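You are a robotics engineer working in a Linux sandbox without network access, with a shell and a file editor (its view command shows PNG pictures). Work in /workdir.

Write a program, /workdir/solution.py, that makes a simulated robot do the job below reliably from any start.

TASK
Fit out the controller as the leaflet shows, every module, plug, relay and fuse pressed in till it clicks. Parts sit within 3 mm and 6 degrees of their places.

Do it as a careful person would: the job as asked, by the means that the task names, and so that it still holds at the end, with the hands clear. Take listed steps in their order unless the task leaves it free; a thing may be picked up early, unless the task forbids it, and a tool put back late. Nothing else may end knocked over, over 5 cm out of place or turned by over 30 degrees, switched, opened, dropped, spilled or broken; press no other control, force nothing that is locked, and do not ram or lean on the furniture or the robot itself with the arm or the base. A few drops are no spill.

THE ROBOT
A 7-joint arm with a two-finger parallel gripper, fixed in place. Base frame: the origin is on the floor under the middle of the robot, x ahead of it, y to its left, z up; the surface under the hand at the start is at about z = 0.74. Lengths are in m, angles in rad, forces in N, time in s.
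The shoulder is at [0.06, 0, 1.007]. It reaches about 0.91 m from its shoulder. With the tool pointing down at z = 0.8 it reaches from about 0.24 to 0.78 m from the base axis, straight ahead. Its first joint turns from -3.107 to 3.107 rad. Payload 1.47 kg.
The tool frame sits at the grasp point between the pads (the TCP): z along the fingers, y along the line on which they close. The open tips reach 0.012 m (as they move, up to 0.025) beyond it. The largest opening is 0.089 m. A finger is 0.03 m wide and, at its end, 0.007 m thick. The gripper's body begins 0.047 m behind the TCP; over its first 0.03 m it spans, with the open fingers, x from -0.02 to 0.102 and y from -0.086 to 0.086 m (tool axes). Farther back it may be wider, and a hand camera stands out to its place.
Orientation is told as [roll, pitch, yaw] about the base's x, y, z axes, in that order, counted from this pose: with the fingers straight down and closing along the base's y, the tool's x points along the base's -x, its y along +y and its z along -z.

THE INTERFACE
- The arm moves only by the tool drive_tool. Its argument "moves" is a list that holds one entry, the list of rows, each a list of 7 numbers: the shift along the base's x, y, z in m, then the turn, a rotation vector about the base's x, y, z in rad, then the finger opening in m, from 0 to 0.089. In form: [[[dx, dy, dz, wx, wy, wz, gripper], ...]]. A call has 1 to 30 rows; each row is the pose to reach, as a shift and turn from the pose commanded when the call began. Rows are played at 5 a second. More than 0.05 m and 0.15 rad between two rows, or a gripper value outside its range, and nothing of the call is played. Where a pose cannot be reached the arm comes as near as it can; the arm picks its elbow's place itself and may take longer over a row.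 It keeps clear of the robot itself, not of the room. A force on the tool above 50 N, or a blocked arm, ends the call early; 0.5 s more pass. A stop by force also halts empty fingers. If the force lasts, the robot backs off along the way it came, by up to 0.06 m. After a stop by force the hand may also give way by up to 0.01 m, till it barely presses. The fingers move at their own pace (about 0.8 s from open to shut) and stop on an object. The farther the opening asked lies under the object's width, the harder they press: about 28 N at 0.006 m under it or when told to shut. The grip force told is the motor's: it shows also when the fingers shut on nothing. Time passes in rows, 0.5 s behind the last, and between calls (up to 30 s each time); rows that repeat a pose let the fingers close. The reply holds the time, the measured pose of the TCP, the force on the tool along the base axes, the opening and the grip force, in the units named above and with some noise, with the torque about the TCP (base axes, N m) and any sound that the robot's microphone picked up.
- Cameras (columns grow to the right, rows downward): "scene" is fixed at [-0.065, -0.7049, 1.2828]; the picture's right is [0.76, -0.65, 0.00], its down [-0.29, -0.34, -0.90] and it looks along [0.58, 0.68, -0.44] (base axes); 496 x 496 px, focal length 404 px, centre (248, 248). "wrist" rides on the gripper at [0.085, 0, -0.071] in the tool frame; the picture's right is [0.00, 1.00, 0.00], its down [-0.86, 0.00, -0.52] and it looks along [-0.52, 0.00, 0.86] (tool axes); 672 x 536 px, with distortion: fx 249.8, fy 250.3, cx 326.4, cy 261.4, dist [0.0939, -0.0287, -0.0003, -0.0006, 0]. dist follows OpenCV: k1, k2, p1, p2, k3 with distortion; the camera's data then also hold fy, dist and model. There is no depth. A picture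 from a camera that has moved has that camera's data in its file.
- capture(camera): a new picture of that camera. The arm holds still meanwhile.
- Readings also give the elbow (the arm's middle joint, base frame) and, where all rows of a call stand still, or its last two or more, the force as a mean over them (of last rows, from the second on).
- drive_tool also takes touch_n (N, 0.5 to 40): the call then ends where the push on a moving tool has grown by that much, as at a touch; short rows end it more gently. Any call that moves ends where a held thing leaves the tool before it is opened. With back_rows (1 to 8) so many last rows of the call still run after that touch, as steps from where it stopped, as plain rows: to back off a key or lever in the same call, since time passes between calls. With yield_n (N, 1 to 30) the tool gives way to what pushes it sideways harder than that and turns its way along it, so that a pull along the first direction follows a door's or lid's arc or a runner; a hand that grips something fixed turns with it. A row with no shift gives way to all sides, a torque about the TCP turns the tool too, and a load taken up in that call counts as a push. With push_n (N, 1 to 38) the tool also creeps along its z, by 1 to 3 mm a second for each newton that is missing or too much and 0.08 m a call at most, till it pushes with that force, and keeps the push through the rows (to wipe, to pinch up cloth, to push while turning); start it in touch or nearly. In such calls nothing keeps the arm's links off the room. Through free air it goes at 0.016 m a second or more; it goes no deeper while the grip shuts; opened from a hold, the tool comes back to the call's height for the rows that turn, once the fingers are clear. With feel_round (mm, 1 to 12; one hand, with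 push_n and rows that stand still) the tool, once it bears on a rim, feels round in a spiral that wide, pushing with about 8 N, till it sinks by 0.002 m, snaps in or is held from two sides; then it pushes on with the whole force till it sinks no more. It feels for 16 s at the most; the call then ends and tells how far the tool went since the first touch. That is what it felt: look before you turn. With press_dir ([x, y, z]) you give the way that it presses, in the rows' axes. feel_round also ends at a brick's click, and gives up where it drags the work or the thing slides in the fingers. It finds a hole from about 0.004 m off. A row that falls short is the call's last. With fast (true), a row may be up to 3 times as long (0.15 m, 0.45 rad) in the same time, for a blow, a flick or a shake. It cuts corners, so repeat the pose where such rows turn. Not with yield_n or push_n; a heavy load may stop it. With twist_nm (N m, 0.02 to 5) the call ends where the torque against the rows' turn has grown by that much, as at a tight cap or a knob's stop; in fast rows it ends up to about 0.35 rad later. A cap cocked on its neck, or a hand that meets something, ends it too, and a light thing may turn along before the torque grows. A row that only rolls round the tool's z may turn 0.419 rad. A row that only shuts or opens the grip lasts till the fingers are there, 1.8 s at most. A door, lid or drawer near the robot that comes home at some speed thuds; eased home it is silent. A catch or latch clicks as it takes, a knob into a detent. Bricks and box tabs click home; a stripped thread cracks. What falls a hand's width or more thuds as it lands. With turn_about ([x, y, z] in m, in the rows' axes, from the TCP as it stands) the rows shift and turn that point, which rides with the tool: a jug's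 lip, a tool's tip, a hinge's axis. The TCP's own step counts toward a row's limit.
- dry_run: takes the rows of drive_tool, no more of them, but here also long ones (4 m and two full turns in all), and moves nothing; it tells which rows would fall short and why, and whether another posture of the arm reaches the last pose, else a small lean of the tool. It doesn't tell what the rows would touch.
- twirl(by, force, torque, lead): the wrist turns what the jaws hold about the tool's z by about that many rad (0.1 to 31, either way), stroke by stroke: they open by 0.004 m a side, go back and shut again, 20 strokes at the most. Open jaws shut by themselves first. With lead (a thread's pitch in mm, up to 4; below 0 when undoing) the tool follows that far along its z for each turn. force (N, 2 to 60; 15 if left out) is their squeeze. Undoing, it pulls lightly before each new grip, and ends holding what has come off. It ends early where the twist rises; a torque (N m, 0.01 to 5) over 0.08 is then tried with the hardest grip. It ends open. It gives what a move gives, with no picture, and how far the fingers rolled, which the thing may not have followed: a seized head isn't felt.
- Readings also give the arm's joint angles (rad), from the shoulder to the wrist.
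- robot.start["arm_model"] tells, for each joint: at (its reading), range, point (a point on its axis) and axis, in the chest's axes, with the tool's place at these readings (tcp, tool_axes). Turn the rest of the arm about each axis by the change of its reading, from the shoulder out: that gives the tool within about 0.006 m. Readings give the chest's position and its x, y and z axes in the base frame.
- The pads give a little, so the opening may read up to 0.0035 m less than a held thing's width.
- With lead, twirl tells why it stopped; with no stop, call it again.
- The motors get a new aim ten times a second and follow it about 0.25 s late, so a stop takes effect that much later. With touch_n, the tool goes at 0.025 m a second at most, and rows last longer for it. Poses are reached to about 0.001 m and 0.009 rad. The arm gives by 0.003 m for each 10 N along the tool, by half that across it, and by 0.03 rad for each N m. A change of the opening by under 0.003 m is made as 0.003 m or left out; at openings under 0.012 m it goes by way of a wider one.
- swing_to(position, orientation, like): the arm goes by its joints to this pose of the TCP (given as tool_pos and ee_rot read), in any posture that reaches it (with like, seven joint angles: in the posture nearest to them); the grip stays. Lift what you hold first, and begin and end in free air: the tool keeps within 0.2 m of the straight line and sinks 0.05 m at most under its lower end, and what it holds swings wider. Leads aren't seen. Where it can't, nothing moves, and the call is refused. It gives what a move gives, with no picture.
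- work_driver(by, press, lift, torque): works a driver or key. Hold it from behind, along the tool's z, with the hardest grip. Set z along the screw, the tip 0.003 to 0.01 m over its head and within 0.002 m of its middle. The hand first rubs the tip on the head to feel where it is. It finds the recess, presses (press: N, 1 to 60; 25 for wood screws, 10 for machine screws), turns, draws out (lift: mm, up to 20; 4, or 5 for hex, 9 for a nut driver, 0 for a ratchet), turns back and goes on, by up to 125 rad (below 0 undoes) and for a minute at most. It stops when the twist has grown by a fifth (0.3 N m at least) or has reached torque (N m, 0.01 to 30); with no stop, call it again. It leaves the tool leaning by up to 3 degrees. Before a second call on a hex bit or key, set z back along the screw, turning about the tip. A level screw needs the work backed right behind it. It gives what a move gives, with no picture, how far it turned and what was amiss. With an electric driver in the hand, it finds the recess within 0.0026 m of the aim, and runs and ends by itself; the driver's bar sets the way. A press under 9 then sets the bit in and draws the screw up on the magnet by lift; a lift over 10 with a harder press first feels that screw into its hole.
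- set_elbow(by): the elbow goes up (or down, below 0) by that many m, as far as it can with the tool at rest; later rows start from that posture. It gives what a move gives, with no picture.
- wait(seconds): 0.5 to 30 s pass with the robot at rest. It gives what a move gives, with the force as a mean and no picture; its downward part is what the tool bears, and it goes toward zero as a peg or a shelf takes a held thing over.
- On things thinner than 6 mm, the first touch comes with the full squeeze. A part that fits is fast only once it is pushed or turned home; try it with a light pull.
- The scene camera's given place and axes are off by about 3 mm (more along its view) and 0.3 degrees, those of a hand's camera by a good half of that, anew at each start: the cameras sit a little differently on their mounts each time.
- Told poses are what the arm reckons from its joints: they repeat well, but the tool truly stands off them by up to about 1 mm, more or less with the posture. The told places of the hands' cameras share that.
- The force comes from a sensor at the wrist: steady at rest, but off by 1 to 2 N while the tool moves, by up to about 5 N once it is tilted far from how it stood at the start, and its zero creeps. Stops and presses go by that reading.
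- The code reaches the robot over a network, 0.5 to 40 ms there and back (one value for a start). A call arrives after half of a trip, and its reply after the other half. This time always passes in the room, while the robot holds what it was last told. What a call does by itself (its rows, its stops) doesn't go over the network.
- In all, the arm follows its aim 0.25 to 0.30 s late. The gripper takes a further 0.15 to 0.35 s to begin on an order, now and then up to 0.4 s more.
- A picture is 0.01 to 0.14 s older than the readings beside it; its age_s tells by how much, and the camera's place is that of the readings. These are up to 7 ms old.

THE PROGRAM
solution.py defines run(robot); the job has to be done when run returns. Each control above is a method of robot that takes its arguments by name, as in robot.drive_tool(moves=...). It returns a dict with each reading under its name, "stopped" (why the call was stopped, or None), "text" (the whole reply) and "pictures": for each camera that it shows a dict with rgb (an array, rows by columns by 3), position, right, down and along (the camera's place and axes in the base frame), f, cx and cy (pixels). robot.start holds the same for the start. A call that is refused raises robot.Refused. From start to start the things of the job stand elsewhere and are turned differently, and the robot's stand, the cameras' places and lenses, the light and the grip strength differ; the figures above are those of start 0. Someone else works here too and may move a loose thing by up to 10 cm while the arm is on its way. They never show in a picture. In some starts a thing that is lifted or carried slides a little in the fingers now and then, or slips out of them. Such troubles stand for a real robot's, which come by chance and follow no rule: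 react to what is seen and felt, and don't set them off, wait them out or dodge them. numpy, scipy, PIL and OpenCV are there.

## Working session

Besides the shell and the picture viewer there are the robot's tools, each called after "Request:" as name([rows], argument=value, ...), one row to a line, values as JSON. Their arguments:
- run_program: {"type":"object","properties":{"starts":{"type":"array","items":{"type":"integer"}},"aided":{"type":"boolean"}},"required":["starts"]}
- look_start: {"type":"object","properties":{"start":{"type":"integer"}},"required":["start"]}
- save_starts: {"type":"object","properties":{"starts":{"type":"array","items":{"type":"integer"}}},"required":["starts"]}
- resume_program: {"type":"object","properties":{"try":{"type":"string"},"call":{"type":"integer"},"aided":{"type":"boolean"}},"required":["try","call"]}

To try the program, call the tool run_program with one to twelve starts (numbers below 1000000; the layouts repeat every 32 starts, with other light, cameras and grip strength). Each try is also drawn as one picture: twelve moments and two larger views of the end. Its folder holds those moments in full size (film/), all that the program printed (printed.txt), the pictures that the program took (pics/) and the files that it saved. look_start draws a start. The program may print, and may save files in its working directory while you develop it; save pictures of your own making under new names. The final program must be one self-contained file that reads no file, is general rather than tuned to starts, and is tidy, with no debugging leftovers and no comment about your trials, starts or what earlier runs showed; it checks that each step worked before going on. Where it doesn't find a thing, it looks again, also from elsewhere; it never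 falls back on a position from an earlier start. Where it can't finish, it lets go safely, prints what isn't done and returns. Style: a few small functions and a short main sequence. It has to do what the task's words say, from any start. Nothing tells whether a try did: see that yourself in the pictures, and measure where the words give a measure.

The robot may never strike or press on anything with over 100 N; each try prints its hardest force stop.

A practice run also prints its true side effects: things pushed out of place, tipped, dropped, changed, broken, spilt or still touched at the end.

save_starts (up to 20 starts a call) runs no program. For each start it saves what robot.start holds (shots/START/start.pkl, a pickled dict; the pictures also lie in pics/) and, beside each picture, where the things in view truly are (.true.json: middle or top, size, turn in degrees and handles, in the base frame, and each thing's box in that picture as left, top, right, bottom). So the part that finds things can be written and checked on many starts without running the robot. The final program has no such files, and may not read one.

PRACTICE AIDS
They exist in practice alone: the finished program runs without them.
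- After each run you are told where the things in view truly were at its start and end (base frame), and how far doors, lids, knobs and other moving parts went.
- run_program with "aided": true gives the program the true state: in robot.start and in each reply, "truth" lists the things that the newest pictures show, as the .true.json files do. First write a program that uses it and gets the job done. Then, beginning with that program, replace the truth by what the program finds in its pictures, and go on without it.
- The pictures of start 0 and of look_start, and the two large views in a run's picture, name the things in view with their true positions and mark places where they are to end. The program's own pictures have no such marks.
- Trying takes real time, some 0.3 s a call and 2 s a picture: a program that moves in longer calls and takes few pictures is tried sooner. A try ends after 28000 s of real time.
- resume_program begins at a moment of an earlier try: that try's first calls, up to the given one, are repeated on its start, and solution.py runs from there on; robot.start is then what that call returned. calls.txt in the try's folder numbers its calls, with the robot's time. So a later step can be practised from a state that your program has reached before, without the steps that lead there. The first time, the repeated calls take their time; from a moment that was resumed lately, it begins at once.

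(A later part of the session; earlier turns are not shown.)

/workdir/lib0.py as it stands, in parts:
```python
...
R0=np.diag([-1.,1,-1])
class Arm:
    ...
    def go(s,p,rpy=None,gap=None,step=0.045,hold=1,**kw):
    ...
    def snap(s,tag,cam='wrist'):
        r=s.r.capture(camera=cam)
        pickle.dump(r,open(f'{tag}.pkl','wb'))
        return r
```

```bash
cd /workdir; cat > viz.py <<'EOF'
import pickle, cv2, numpy as np, json
def load(f):
    return pickle.load(open(f,'rb'))['pictures']['wrist']
def loadpng(f):
    c=json.load(open(f[:-4]+'.json')); c={k:(np.array(v) if isinstance(v,list) else v) for k,v in c.items()}
    c['rgb']=cv2.imread(f)[:,:,::-1].copy(); return c
def project(c,P):
    d=np.asarray(P,float)-c['position']
    z=d@c['along']; x=d@c['right']/z; y=d@c['down']/z
    k1,k2,p1,p2,k3=c.get('dist',[0]*5)
    r2=x*x+y*y; f=1+k1*r2+k2*r2*r2+k3*r2**3
    xd=x*f+2*p1*x*y+p2*(r2+2*x*x); yd=y*f+p1*(r2+2*y*y)+2*p2*x*y
    u=np.stack([c['f']*xd+c['cx'],c.get('fy',c['f'])*yd+c['cy']],-1)
    u[(z<=0)|(r2>3.2)]=-1000
    return u
def ortho(c,o,ex,ey,w,h,res,interp=cv2.INTER_CUBIC):
    X,Y=np.meshgrid(np.arange(w)-w/2,np.arange(h)-h/2)
    P=np.array(o)+X[...,None]*res*np.array(ex)+Y[...,None]*res*np.array(ey)
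    u=project(c,P).astype(np.float32)
    return cv2.remap(c['rgb'],u[...,0],u[...,1],interp)
def save(f,im): cv2.imwrite(f,np.ascontiguousarray(im[:,:,::-1]))
EOF
python3 -c "
from viz import *
d='runs/004_start4/'
ims=[load(d+f'b{i}.pkl')['rgb'][::-1,::-1] for i in [0,1,2,5,4,3,6,7,8]]
save('v/a.png',np.vstack([np.hstack(ims[i*3:i*3+3]) for i in range(3)]))
ims=[load(d+f'{i}.pkl')['rgb'][::-1,::-1] for i in ['a0','a1','c0','c1','c3','c2']]
save('v/b.png',np.vstack([np.hstack(ims[i*2:i*2+2]) for i in range(3)]))
r=pickle.load(open(d+'b4.pkl','rb')); print([t['name'] for t in r['truth']], r['taken'], r['text'])
r=pickle.load(open(d+'c0.pkl','rb')); print([t['name'] for t in r['truth']])
"
```

```text
['grey power module', 'orange supply plug', 'black processor module', 'purple memory key', 'blue input module', 'blue terminal plug', 'red output module', 'red terminal plug', 'yellow analogue module', 'yellow terminal plug', 'green bus module', 'green terminal plug', 'plug-in relay', 'plug-in relay', 'plug-in relay', 'plug-in relay']  taken
['grey power module', 'orange supply plug', 'black processor module', 'purple memory key', 'blue input module', 'blue terminal plug', 'red output module', 'red terminal plug', 'yellow analogue module', 'yellow terminal plug', 'green bus module', 'green terminal plug', 'plug-in relay', 'plug-in relay', 'plug-in relay', 'plug-in relay']
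```

View /workdir/v/a.png

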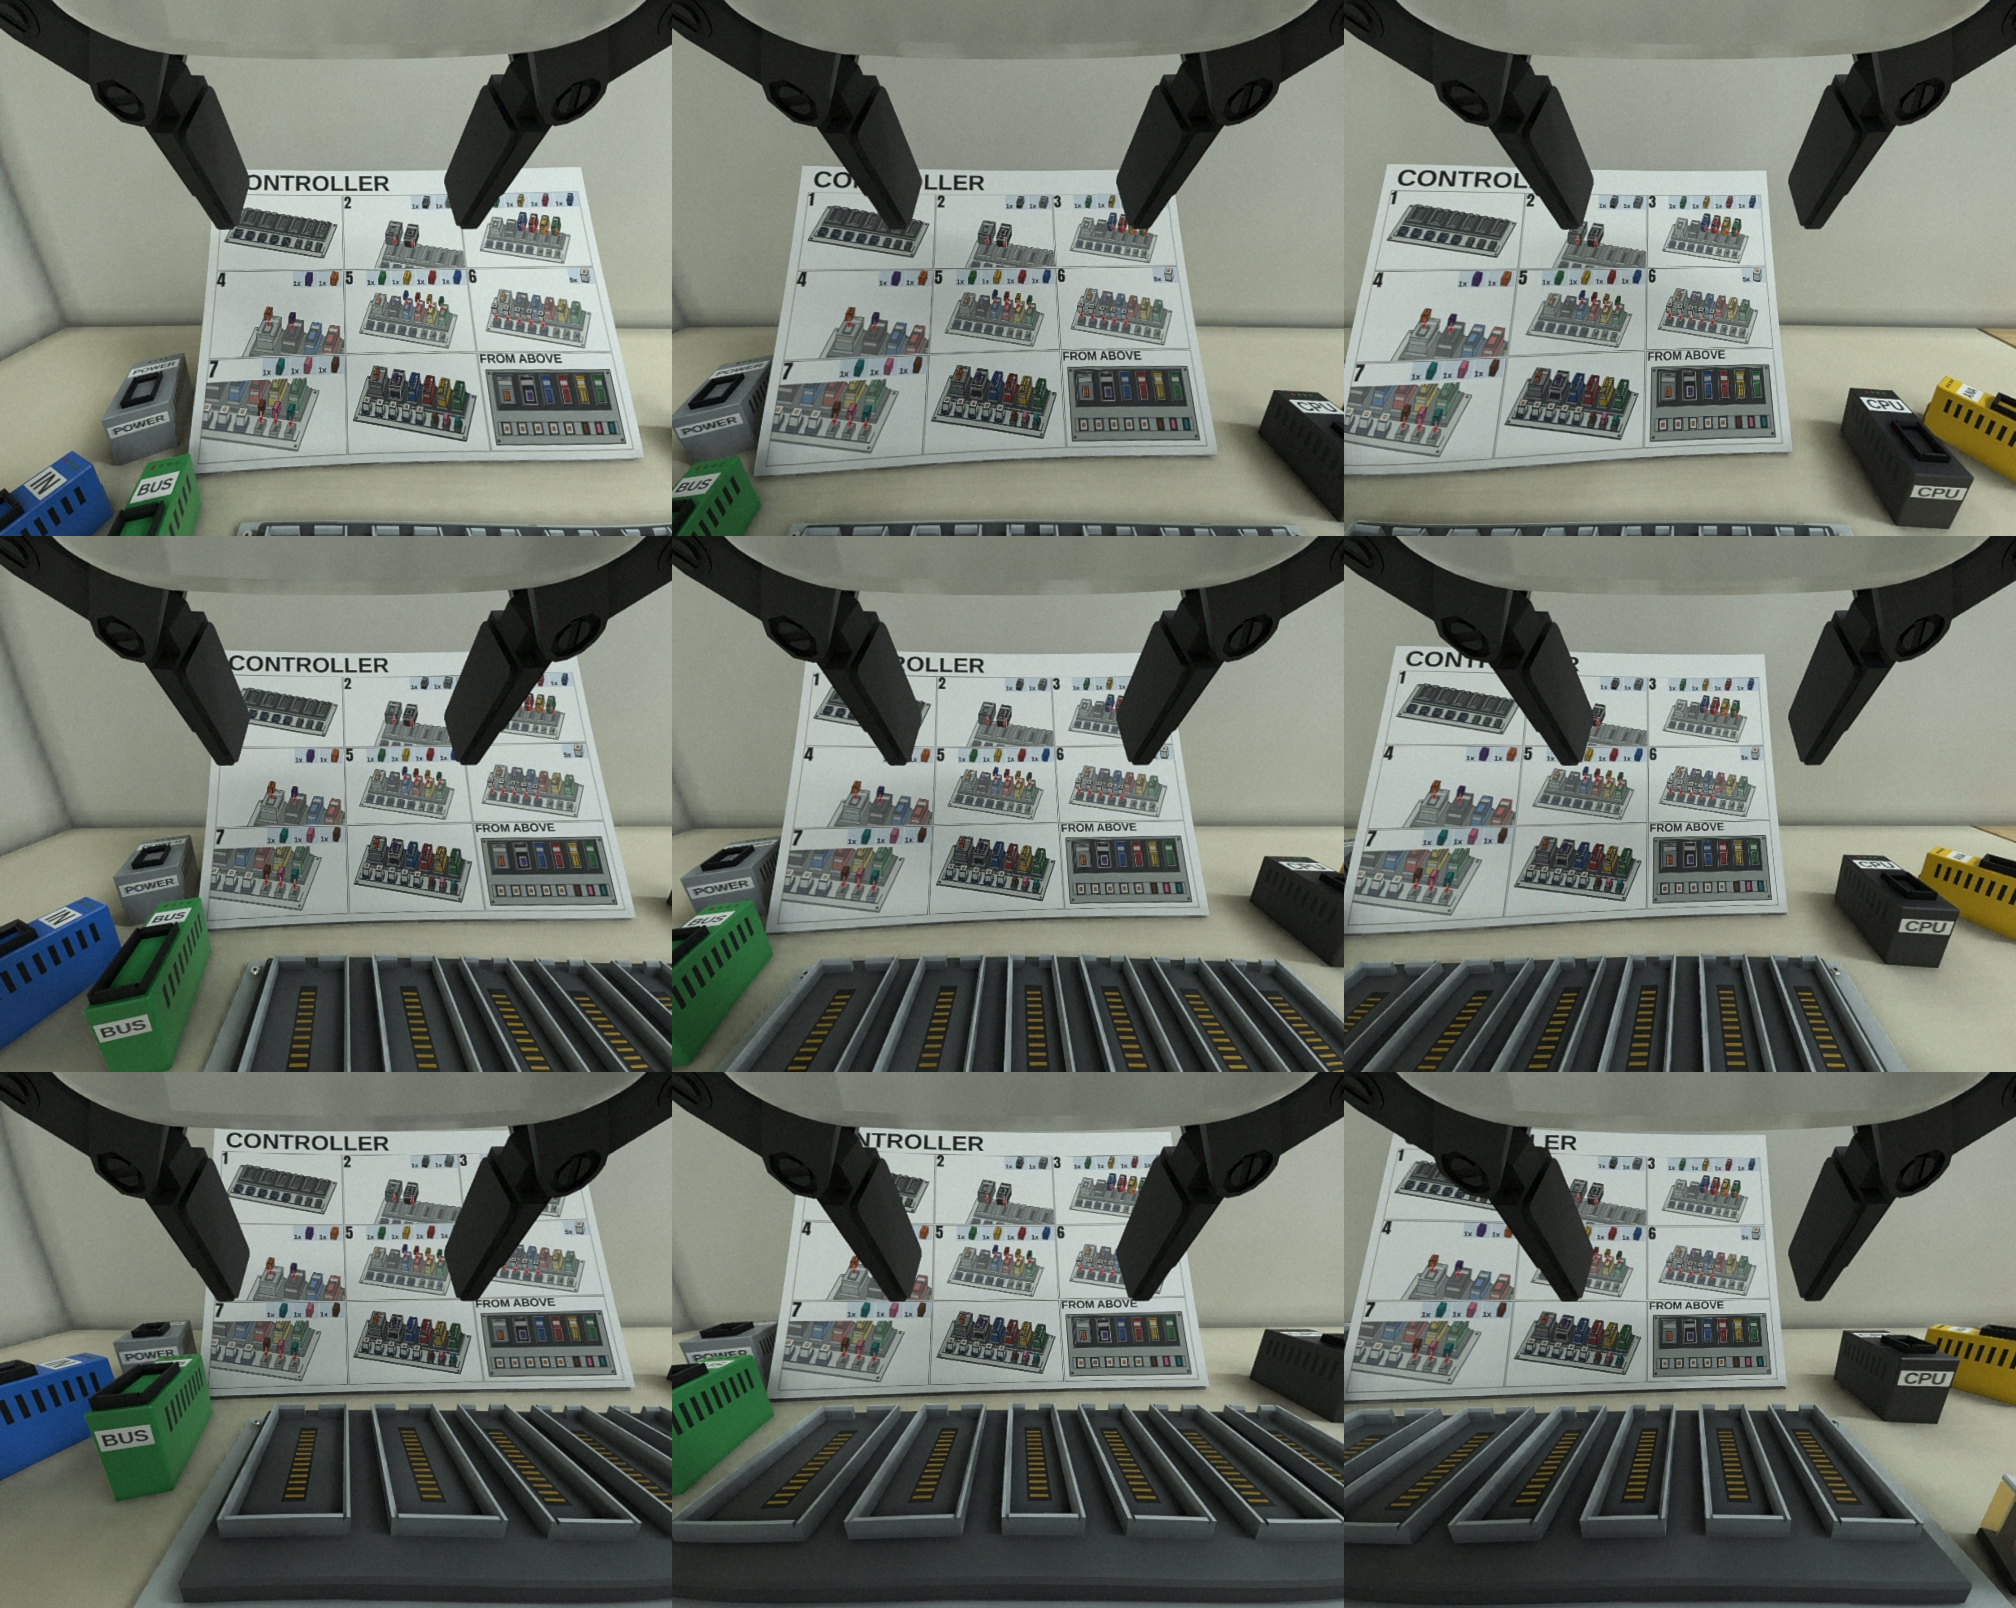

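View /workdir/v/b.png

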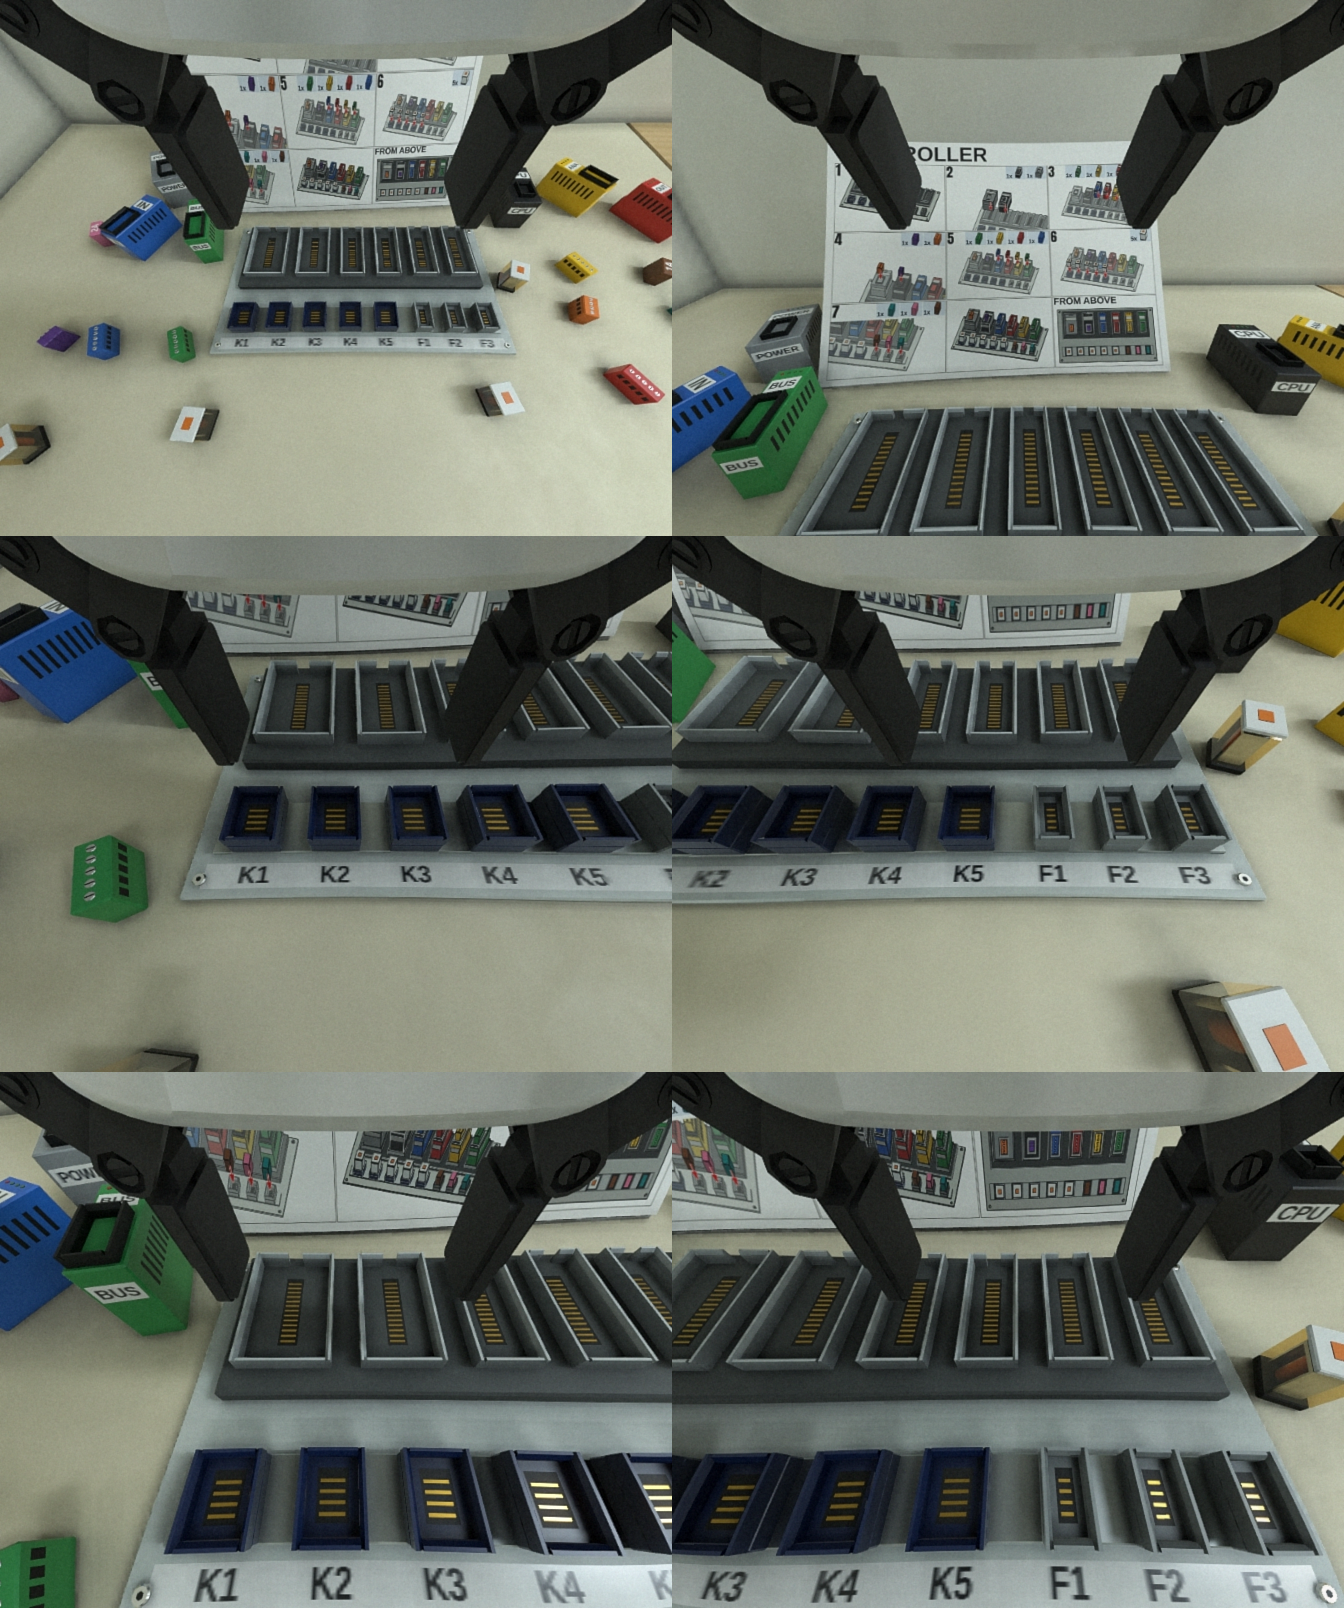

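```bash
cd /workdir; cat >> viz.py <<'EOF'
def ray(c,uv):
    uv=np.asarray(uv,float).reshape(-1,1,2)
    K=np.array([[c['f'],0,c['cx']],[0,c.get('fy',c['f']),c['cy']],[0,0,1]])
    xy=cv2.undistortPointsIter(uv,K,np.array(c.get('dist',[0.]*5)),None,None,(3,50,1e-9)).reshape(-1,2)
    return xy[:,:1]*c['right']+xy[:,1:]*c['down']+c['along']
def tri(obs):
    A=np.zeros((3,3));b=np.zeros(3)
    for c,uv in obs:
        d=ray(c,uv)[0]; d/=np.linalg.norm(d); M=np.eye(3)-np.outer(d,d); A+=M; b+=M@c['position']
    return np.linalg.solve(A,b)
EOF
python3 -c "
from viz import *
d='runs/004_start4/'
B={i:load(d+f'b{i}.pkl') for i in range(9)}
f=lambda u,v:(671-u%672,535-v%536)
print('TR',tri([(B[0],f(581,168)),(B[2],f(1766,171)),(B[5],f(578,653)),(B[3],f(1764,654))]))
print('BR',tri([(B[0],f(642,457)),(B[1],f(1217,453)),(B[2],f(1791,450)),(B[5],f(634,917)),(B[3],f(1786,912))]))
print('TL',tri([(B[1],f(802,166)),(B[2],f(1387,164)),(B[3],f(1396,646))]))
print('BL',tri([(B[1],f(755,476)),(B[0],f(190,470)),(B[4],f(778,928))]))
ims=[ortho(load(d+f'{n}.pkl'),[0.62,0,0.76],[0,-1,0],[-1,0,0],1000,600,0.0004) for n in ['a0','c0','c2']]
save('v/a.png',np.vstack(ims))
"
```

```text
TR [ 0.89751215 -0.18251159  1.00503398]
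BR [ 0.75326106 -0.18956675  0.74668556]
TL [0.88307067 0.2377982  1.00654916]
BL [0.73603517 0.22654723 0.74587516]
```

View /workdir/runs/004_start4/film.png

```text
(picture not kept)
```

```bash
cd /workdir; cat >> lib0.py <<'EOF'
CAM=np.array([0.085,0,-0.071]); ALONG=np.array([-0.5165,0,0.8562])
def campose(target,dist,rpy,off=0.0):
    """TCP so that the camera is dist from target; target seen 'off' rad above the picture's middle"""
    R=Rot.from_euler('xyz',rpy).as_matrix()@R0
    a=np.arctan2(0.5165,0.8562)-off
    d=R@np.array([-np.sin(a),0,np.cos(a)])
    return np.array(target)-dist*d-R@CAM
EOF
cat lib0.py > solution.py; cat >> solution.py <<'EOF'
def run(robot):
    a=Arm(robot)
    T=robot.start['truth']
    a.go([0.55,0,1.0],[0,0,0])
    BL=np.array([0.736,0.2265,0.746]); BR=np.array([0.7533,-0.1896,0.7467]); up=np.array([0.1455,0.009,0.2595])
    for i,(u,v) in enumerate([(0.17,0.47),(0.5,0.47),(0.83,0.47),(0.83,0.2),(0.5,0.2),(0.17,0.2)]):
        t=BL+(BR-BL)*u+up*v
        rpy=[0,-0.506,0.035]
        a.go(campose(t,0.142,rpy),rpy); a.snap(f'l{i}')
    a.go([0.55,0,0.95],[0,0,0])
    n=0
    for y in (0.11,0,-0.11):
        for x,pitch,yaw,dist in [(0.64,0.54,0,0.17),(0.57,0.54,0,0.16),(0.62,0,0,0.17),(0.56,0,0,0.16),(0.6,0,0.9,0.18),(0.6,0,-0.9,0.18)]:
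            rpy=[0,pitch,yaw]
            a.go(campose([x,y,0.76],dist,rpy,0.15),rpy); a.snap(f'b{n}'); n+=1
    a.go([0.5,0,0.95],[0,0,0])
    for k,t in enumerate(T):
        if k in (2,0,5,11,14,15,9): pass
        c=np.array(t['centre']); c[2]=t['foot_top_z'][1]
        yaw=np.radians(t['yaw']+90)
        if k in (5,14,15): continue
        a.go([c[0]-0.05,c[1],0.9],[0,0,0])
        for j,(pitch,dy) in enumerate([(0.54,0),(0,0),(0,0.9),(0,-0.9)]):
            rpy=[0,pitch,yaw+dy]
            if k in (0,2,4,6,8,10) and pitch>0: rpy[1]=0.3
            p=campose(c,0.135 if pitch else 0.13,rpy,0.15); p[2]=max(p[2],0.83 if k in (0,2,4,6,8,10) else 0.815)
            a.go(p,rpy); a.snap(f'p{k}_{j}')
        a.go([c[0]-0.05,c[1],0.9],[0,0,0])
    print(a.last['text'])
EOF
```

```text
(no output)
```

Request:
run_program(starts=[4], aided=true)

```text
start 4: the program ran to its end; ended at 226 s after 181 calls; force stops 0; side effects: none; picture: runs/005_start4/film.png
truly, at the start (base frame, m): grey power module middle [0.793, 0.293, 0.771], turned -68.0 degrees; orange supply plug middle [0.552, -0.305, 0.753], turned -112.0 degrees; black processor module middle [0.744, -0.268, 0.771], turned -93.0 degrees; purple memory key middle [0.516, 0.345, 0.753], turned -117.0 degrees; blue input module middle [0.68, 0.3, 0.771], turned -113.0 degrees; blue terminal plug middle [0.512, 0.292, 0.753], turned -66.0 degrees; red output module middle [0.71, -0.469, 0.771], turned -63.0 degrees; red terminal plug middle [0.465, -0.314, 0.753], turned -59.0 degrees; yellow analogue module middle [0.764, -0.37, 0.771], turned -56.0 degrees; yellow terminal plug middle [0.616, -0.324, 0.753], turned -65.0 degrees; green bus module middle [0.676, 0.213, 0.771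], turned -78.0 degrees; green terminal plug middle [0.506, 0.201, 0.753], turned -64.0 degrees; plug-in relay middle [0.404, 0.392, 0.758], turned -77.0 degrees; plug-in relay middle [0.446, -0.163, 0.758], turned -79.0 degrees; plug-in relay middle [0.409, 0.321, 0.758], turned -45.0 degrees; plug-in relay middle [0.599, -0.231, 0.758], turned -112.0 degrees
truly, at the end (base frame, m): grey power module middle [0.793, 0.293, 0.771], turned -68.0 degrees; orange supply plug middle [0.552, -0.305, 0.753], turned -112.0 degrees; black processor module middle [0.744, -0.268, 0.771], turned -93.0 degrees; purple memory key middle [0.516, 0.345, 0.753], turned -117.0 degrees; blue input module middle [0.68, 0.3, 0.771], turned -113.0 degrees; blue terminal plug middle [0.512, 0.292, 0.753], turned -66.0 degrees; red output module middle [0.71, -0.469, 0.771], turned -63.0 degrees; red terminal plug middle [0.465, -0.314, 0.753], turned -59.0 degrees; yellow analogue module middle [0.764, -0.37, 0.771], turned -56.0 degrees; yellow terminal plug middle [0.616, -0.324, 0.753], turned -65.0 degrees; green bus module middle [0.676, 0.213, 0.771], turned -78.0 degrees; green terminal plug middle [0.506, 0.201, 0.753], turned -64.0 degrees; plug-in relay middle [0.404, 0.392, 0.758], turned -77.0 degrees; plug-in relay middle [0.446, -0.163, 0.758], turned -79.0 degrees; plug-in relay middle [0.409, 0.321, 0.758], turned -45.0 degrees; plug-in relay middle [0.599, -0.231, 0.758], turned -112.0 degrees
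time: 226.1
tool_pos: [0.2561, -0.235, 0.9861]
ee_rot: [0.307, -0.347, -1.927]
force: [0.0, -0.1, 0.2]
torque: [0.03, 0.01, -0.02]
finger_gap: 0.0887
gripper_force: 0.1
joint angles: [0.449, -1.503, -0.712, 2.759, -1.185, 1.681, -1.15]
elbow: [-0.1861, -0.1559, 1.0671]
joints allow a turn about the tool's z of: [4.887, -1.92]
chest position: [0.0, 0.0, 1.007]
chest axes: [[1.0, 0.0, 0.0], [0.0, 1.0, 0.0], [0.0, 0.0, 1.0]]
```

```bash
cd /workdir; python3 -c "
from viz import *
import glob
d='runs/005_start4/'
for k in range(16):
  for j in range(4):
    try: c=load(d+f'p{k}_{j}.pkl')
    except: continue
    if k<4: print(k,j,c['position'],c['along'])
BL=np.array([0.736,0.2265,0.746]); BR=np.array([0.7533,-0.1896,0.7467]); up=np.array([0.1455,0.009,0.2595])
ims=[]
for i,(u,v) in enumerate([(0.17,0.47),(0.5,0.47),(0.83,0.47),(0.83,0.2),(0.5,0.2),(0.17,0.2)]):
    t=BL+(BR-BL)*u+up*(v-0.02)
    ims.append(ortho(load(d+f'l{i}.pkl'),t,(BR-BL)/np.linalg.norm(BR-BL),-up/np.linalg.norm(up),660,450,0.00021))
save('v/a.png',np.vstack([np.hstack(ims[:3]),np.hstack(ims[:2:-1])]))
"; head -c 1500 runs/005_start4/printed.txt
```

```text
0 0 [0.6201 0.2992 0.976 ] [ 0.5504 -0.2465 -0.7976]
0 1 [0.5943 0.2885 0.962 ] [ 0.7514 -0.1642 -0.6392]
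0 2 [0.5854 0.2199 0.9618] [ 0.5924  0.49   -0.6395]
0 3 [0.6531 0.3234 0.9623] [ 0.3395 -0.6869 -0.6425]
1 0 [ 0.4505 -0.2952  0.9602] [ 0.0386 -0.4844 -0.8739]
1 1 [ 0.4026 -0.2755  0.9248] [ 0.4281 -0.6399 -0.6382]
1 2 [ 0.3484 -0.3186  0.9244] [ 0.7666 -0.0611 -0.6392]
1 3 [ 0.4694 -0.2912  0.9244] [-0.2335 -0.7353 -0.6362]
2 0 [ 0.5979 -0.2511  0.9763] [ 0.392  -0.4508 -0.8019]
2 1 [ 0.57   -0.2488  0.9621] [ 0.6107 -0.4653 -0.6407]
2 2 [ 0.5326 -0.3026  0.9614] [ 0.757   0.1487 -0.6363]
2 3 [ 0.6447 -0.2444  0.9618] [-0.0248 -0.7674 -0.6408]
3 0 [0.4262 0.3515 0.9577] [-0.0395 -0.503  -0.8634]
3 1 [0.3785 0.375  0.9249] [ 0.3346 -0.6903 -0.6415]
3 2 [0.3179 0.3425 0.9244] [ 0.7485 -0.1771 -0.639 ]
3 3 [0.4439 0.3483 0.9248] [-0.3357 -0.6891 -0.6422]
time: 226.1
tool_pos: [0.2561, -0.235, 0.9861]
ee_rot: [0.307, -0.347, -1.927]
force: [0.0, -0.1, 0.2]
torque: [0.03, 0.01, -0.02]
finger_gap: 0.0887
gripper_force: 0.1
joint angles: [0.449, -1.503, -0.712, 2.759, -1.185, 1.681, -1.15]
elbow: [-0.1861, -0.1559, 1.0671]
joints allow a turn about the tool's z of: [4.887, -1.92]
chest position: [0.0, 0.0, 1.007]
chest axes: [[1.0, 0.0, 0.0], [0.0, 1.0, 0.0], [0.0, 0.0, 1.0]]
```

View /workdir/v/a.png

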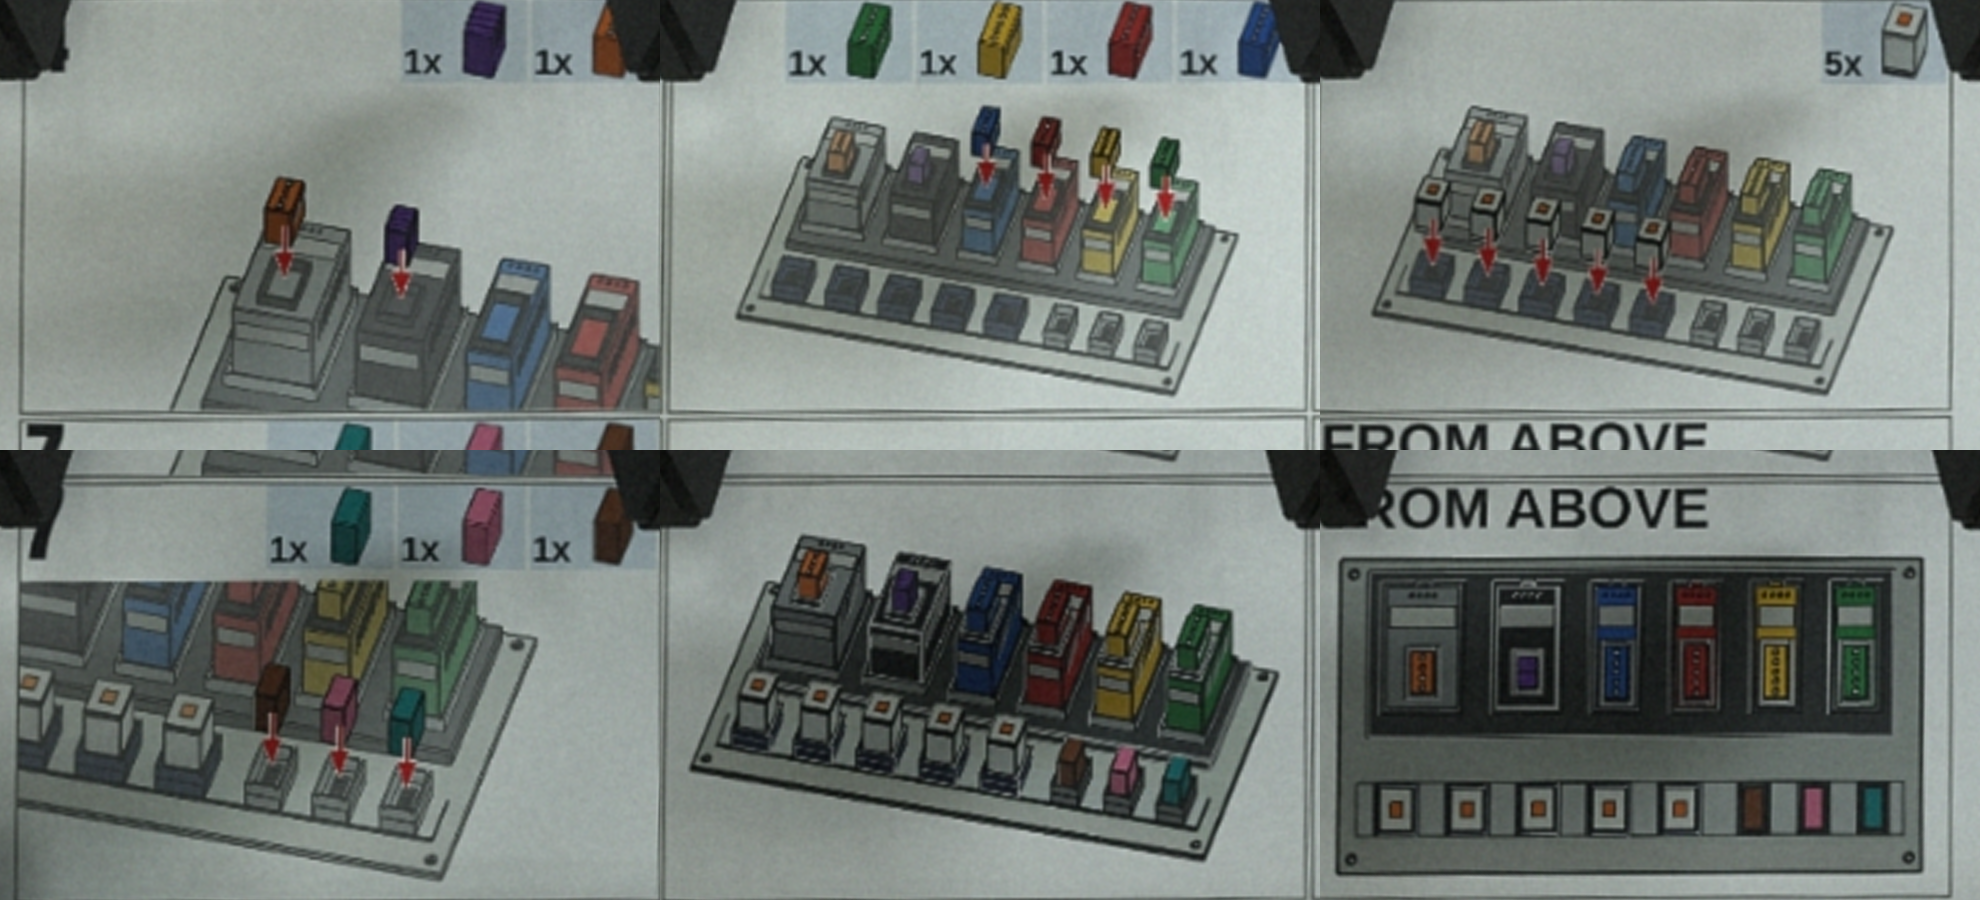

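```bash
cd /workdir; python3 -c "
from viz import *
d='runs/005_start4/'
for k in range(18):
    c=load(d+f'b{k}.pkl'); print(k,c['position'],c['along'],c['right'])
ims=[load(d+f'b{i}.pkl')['rgb'][::-1,::-1] for i in [0,1,4,6,7,11]]
save('v/a.png',np.vstack([np.hstack(ims[i*3:i*3+3]) for i in range(2)]))
"; sed -n 10,60p runs/005_start4/calls.txt | tr '\n' ';'
```

```text
0 [0.616  0.0838 0.9516] [ 0.1322  0.002  -0.9912] [-0.0028  1.      0.0017]
1 [0.5441 0.0829 0.9428] [ 0.1303  0.0041 -0.9915] [-0.002   1.      0.0038]
2 [0.5104 0.0829 0.9347] [ 0.6238  0.0023 -0.7816] [-0.0014  1.      0.0018]
3 [0.4545 0.0836 0.9256] [ 0.6236  0.002  -0.7817] [-8.e-04  1.e+00  2.e-03]
4 [0.5154 0.0233 0.9442] [ 0.3914  0.4882 -0.78  ] [-0.7821  0.6231 -0.0025]
5 [0.5164 0.1447 0.9441] [ 0.3854 -0.4893 -0.7823] [0.789  0.6143 0.0045]
6 [ 0.6153 -0.0264  0.9517] [ 1.324e-01  9.000e-04 -9.912e-01] [0.0034 1.     0.0014]
7 [ 0.5442 -0.0261  0.9422] [ 1.343e-01 -6.000e-04 -9.909e-01] [ 3.2e-03  1.0e+00 -1.0e-04]
8 [ 0.5102 -0.0259  0.9354] [ 0.6211 -0.0009 -0.7837] [2.5e-03 1.0e+00 9.0e-04]
9 [ 0.4541 -0.0255  0.925 ] [ 0.6222 -0.002  -0.7828] [3.6e-03 1.0e+00 3.0e-04]
10 [ 0.4964 -0.0758  0.9401] [ 0.4784  0.3966 -0.7834] [-6.389e-01  7.693e-01 -7.000e-04]
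11 [0.5258 0.0422 0.9399] [ 0.2793 -0.5565 -0.7825] [0.8942 0.4476 0.001 ]
12 [ 0.61   -0.1202  0.9472] [ 0.1216 -0.1274 -0.9843] [ 0.1761  0.9788 -0.1049]
13 [ 0.5397 -0.1194  0.9369] [ 0.1244 -0.1278 -0.984 ] [ 0.1756  0.9789 -0.1049]
14 [ 0.5065 -0.1194  0.9312] [ 0.6087 -0.1276 -0.7831] [ 2.043e-01  9.789e-01 -7.000e-04]
15 [ 0.4503 -0.12    0.9222] [ 0.6081 -0.1272 -0.7835] [ 2.041e-01  9.789e-01 -4.000e-04]
16 [ 0.4781 -0.172   0.9348] [ 0.5582  0.2799 -0.781 ] [-0.4473  0.8944  0.0009]
17 [ 0.5396 -0.0638  0.9354] [ 0.1453 -0.6044 -0.7833] [0.9732 0.2301 0.003 ]
10 9.2 s drive_tool;11 9.3 s capture;12 11.0 s drive_tool;13 11.0 s capture;14 13.2 s drive_tool;15 15.1 s drive_tool;16 15.1 s capture;17 16.4 s drive_tool;18 16.4 s capture;19 18.0 s drive_tool;20 18.0 s capture;21 19.2 s drive_tool;22 19.2 s capture;23 21.4 s drive_tool;24 21.4 s capture;25 24.8 s drive_tool;26 24.8 s capture;27 27.4 s drive_tool;28 27.4 s capture;29 28.6 s drive_tool;30 28.6 s capture;31 30.2 s drive_tool;32 30.2 s capture;33 31.4 s drive_tool;34 31.4 s capture;35 33.2 s drive_tool;36 33.2 s capture;37 36.6 s drive_tool;38 36.6 s capture;39 39.1 s drive_tool;40 39.1 s capture;41 40.5 s drive_tool;42 40.5 s capture;43 42.0 s drive_tool;44 42.1 s capture;45 43.2 s drive_tool;46 43.2 s capture;47 45.0 s drive_tool;48 45.0 s capture;49 48.4 s drive_tool;50 48.4 s capture;51 50.6 s drive_tool;52 53.3 s drive_tool;53 54.2 s drive_tool;54 54.2 s capture;55 55.6 s drive_tool;56 55.6 s capture;57 57.8 s drive_tool;58 57.8 s capture;59 61.2 s drive_tool;60 61.2 s capture;
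```

View /workdir/v/a.png

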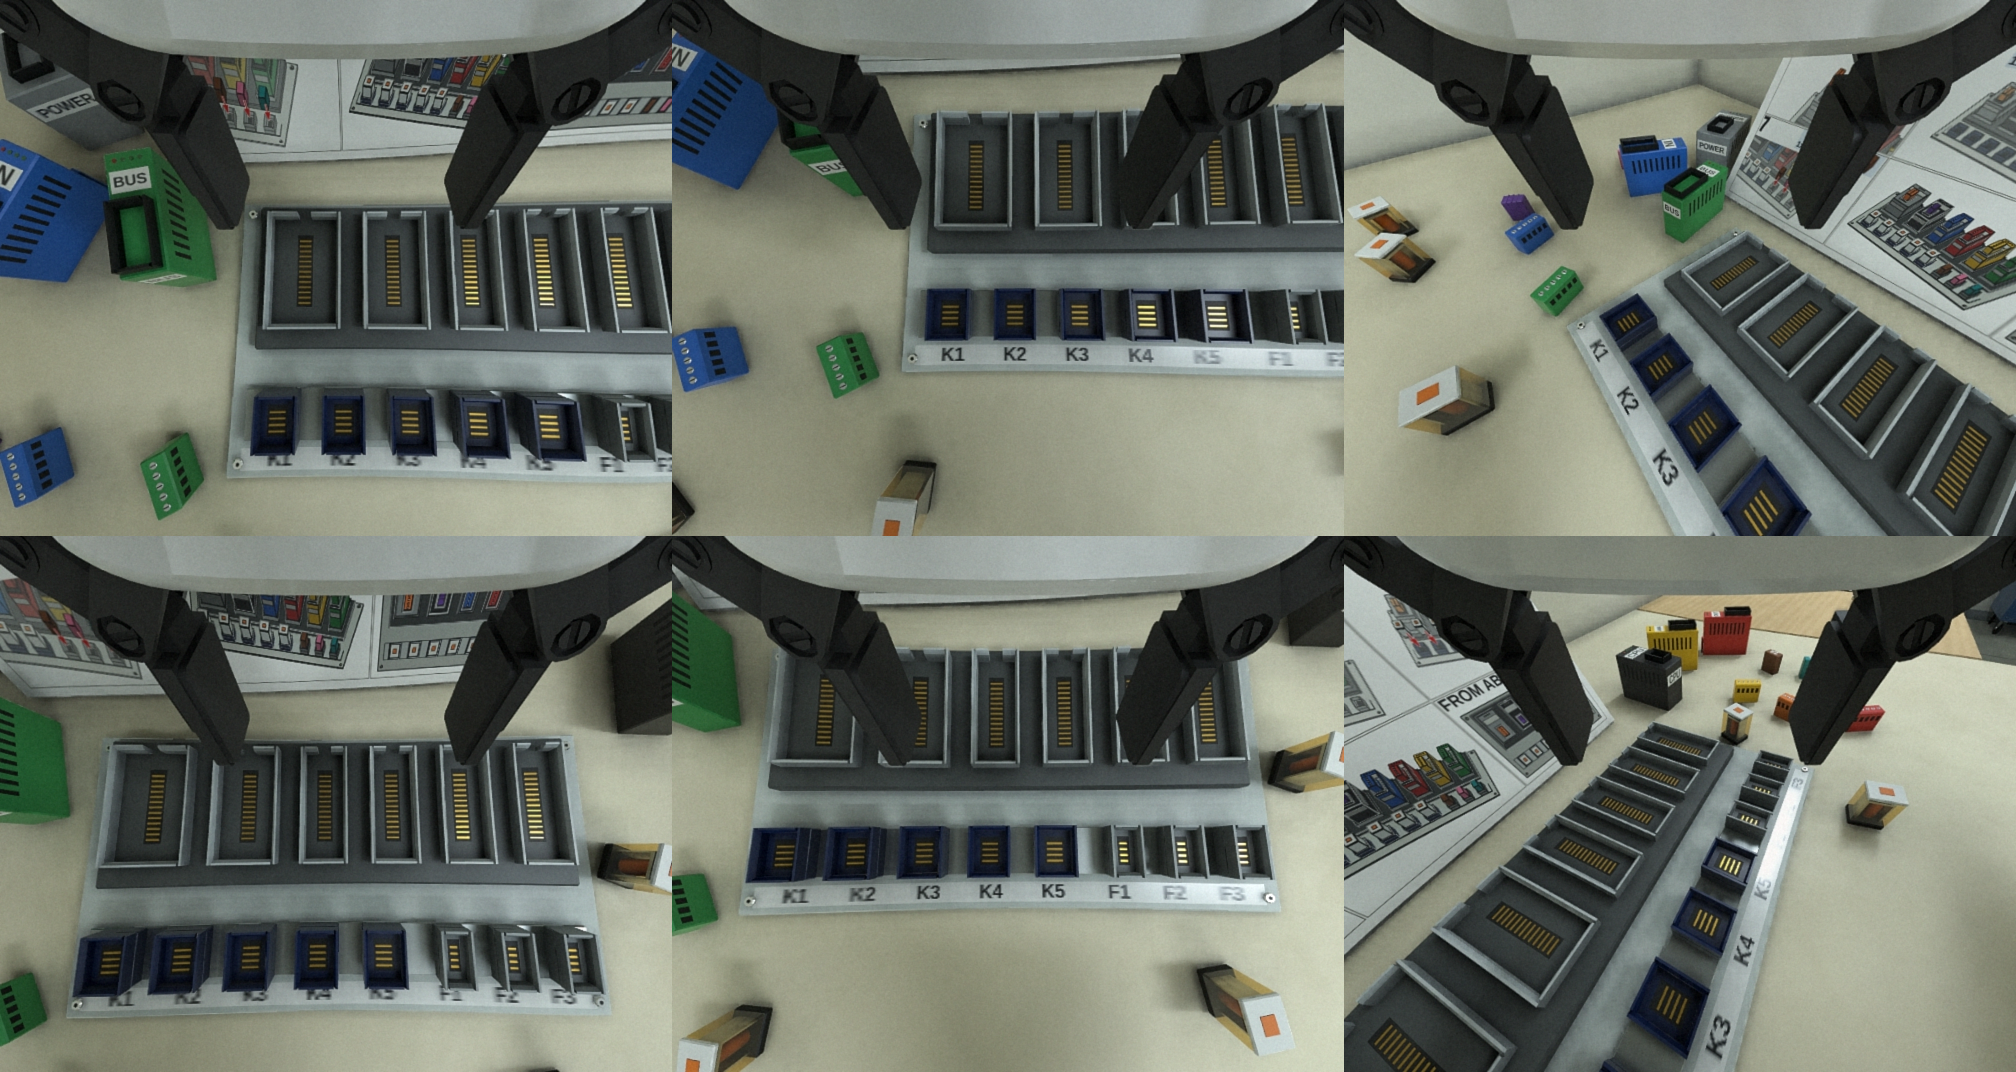

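```bash
cd /workdir; python3 -c "
import json, numpy as np
from collections import defaultdict
S=defaultdict(list)
for s in range(16):
    T=json.load(open(f'shots/{s}/pics/000_scene.true.json'))['things']
    for t in T: S[t['name']].append((s,*t['centre'],t['yaw']+90))
for k,v in S.items():
    v=np.array(v); r=np.hypot(v[:,1]-0.06,v[:,2])
    print(f'{k:26s} n={len(v)} x {v[:,1].min():.2f}-{v[:,1].max():.2f} y {v[:,2].min():.2f} {v[:,2].max():.2f} yaw {v[:,4].min():.0f} {v[:,4].max():.0f} r {r.min():.3f}-{r.max():.3f}')
    if 'module' in k:
        az=np.degrees(np.arctan2(v[:,2],v[:,1]-0.06))
        print('    ',' '.join(f'{a:.2f}/{b:.0f}' for a,b in zip(r,v[:,4]-az)))
from viz import *
d='runs/005_start4/'
ims=[ortho(load(d+f'{n}.pkl'),o,[0,-1,0],[-1,0,0],950,650,0.00018) for n,o in [('b0',[0.655,0.085,0.762]),('b12',[0.655,-0.11,0.762]),('b1',[0.575,0.085,0.762]),('b13',[0.575,-0.11,0.762])]]
save('v/a.png',np.vstack([np.hstack(ims[:2]),np.hstack(ims[2:])]))
"
```

```text
grey power module          n=16 x 0.61-0.81 y 0.29 0.46 yaw -24 44 r 0.716-0.824
     0.80/-26 0.80/-1 0.74/-55 0.82/-6 0.79/0 0.79/-37 0.82/20 0.82/-13 0.74/-28 0.76/-56 0.72/-46 0.79/-53 0.80/-14 0.81/-3 0.73/-1 0.77/-32
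orange supply plug         n=16 x 0.46-0.70 y -0.31 -0.14 yaw -22 37 r 0.443-0.676
black processor module     n=16 x 0.68-0.78 y -0.28 -0.23 yaw -31 34 r 0.661-0.769
     0.70/24 0.71/-4 0.75/40 0.66/20 0.73/18 0.66/25 0.67/-9 0.69/29 0.75/55 0.70/27 0.73/35 0.77/47 0.69/41 0.71/13 0.68/19 0.68/12
purple memory key          n=16 x 0.46-0.71 y 0.27 0.45 yaw -30 32 r 0.539-0.699
blue input module          n=16 x 0.66-0.80 y 0.23 0.36 yaw -31 29 r 0.681-0.790
     0.68/-29 0.69/-20 0.69/-33 0.71/-2 0.69/-49 0.76/-14 0.70/-39 0.68/-54 0.68/-38 0.71/-19 0.72/-19 0.79/-54 0.79/-11 0.74/-51 0.69/-30 0.71/-1
blue terminal plug         n=16 x 0.46-0.70 y 0.19 0.31 yaw -35 32 r 0.442-0.674
red output module          n=16 x 0.65-0.80 y -0.48 -0.35 yaw -36 41 r 0.727-0.844
     0.82/25 0.81/41 0.73/38 0.84/-6 0.80/63 0.84/73 0.77/37 0.81/49 0.84/72 0.83/28 0.76/74 0.77/59 0.78/59 0.79/14 0.79/39 0.79/66
red terminal plug          n=16 x 0.44-0.67 y -0.42 -0.26 yaw -42 31 r 0.460-0.712
yellow analogue module     n=16 x 0.66-0.80 y -0.39 -0.27 yaw -26 35 r 0.686-0.815
     0.73/5 0.72/15 0.71/41 0.77/61 0.80/62 0.69/17 0.76/19 0.74/13 0.71/49 0.76/28 0.82/20 0.71/43 0.69/20 0.72/33 0.70/31 0.78/11
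yellow terminal plug       n=16 x 0.44-0.66 y -0.37 -0.20 yaw -29 33 r 0.447-0.676
green bus module           n=16 x 0.65-0.79 y 0.17 0.25 yaw -27 29 r 0.625-0.754
     0.75/-1 0.64/-6 0.64/-38 0.68/-42 0.65/-7 0.65/-20 0.64/5 0.67/10 0.62/-7 0.69/-3 0.66/-15 0.64/-4 0.67/-17 0.65/-48 0.65/5 0.63/-19
green terminal plug        n=16 x 0.47-0.64 y 0.12 0.26 yaw -37 38 r 0.433-0.612
plug-in relay              n=64 x 0.37-0.64 y -0.40 0.41 yaw -40 45 r 0.355-0.704
```

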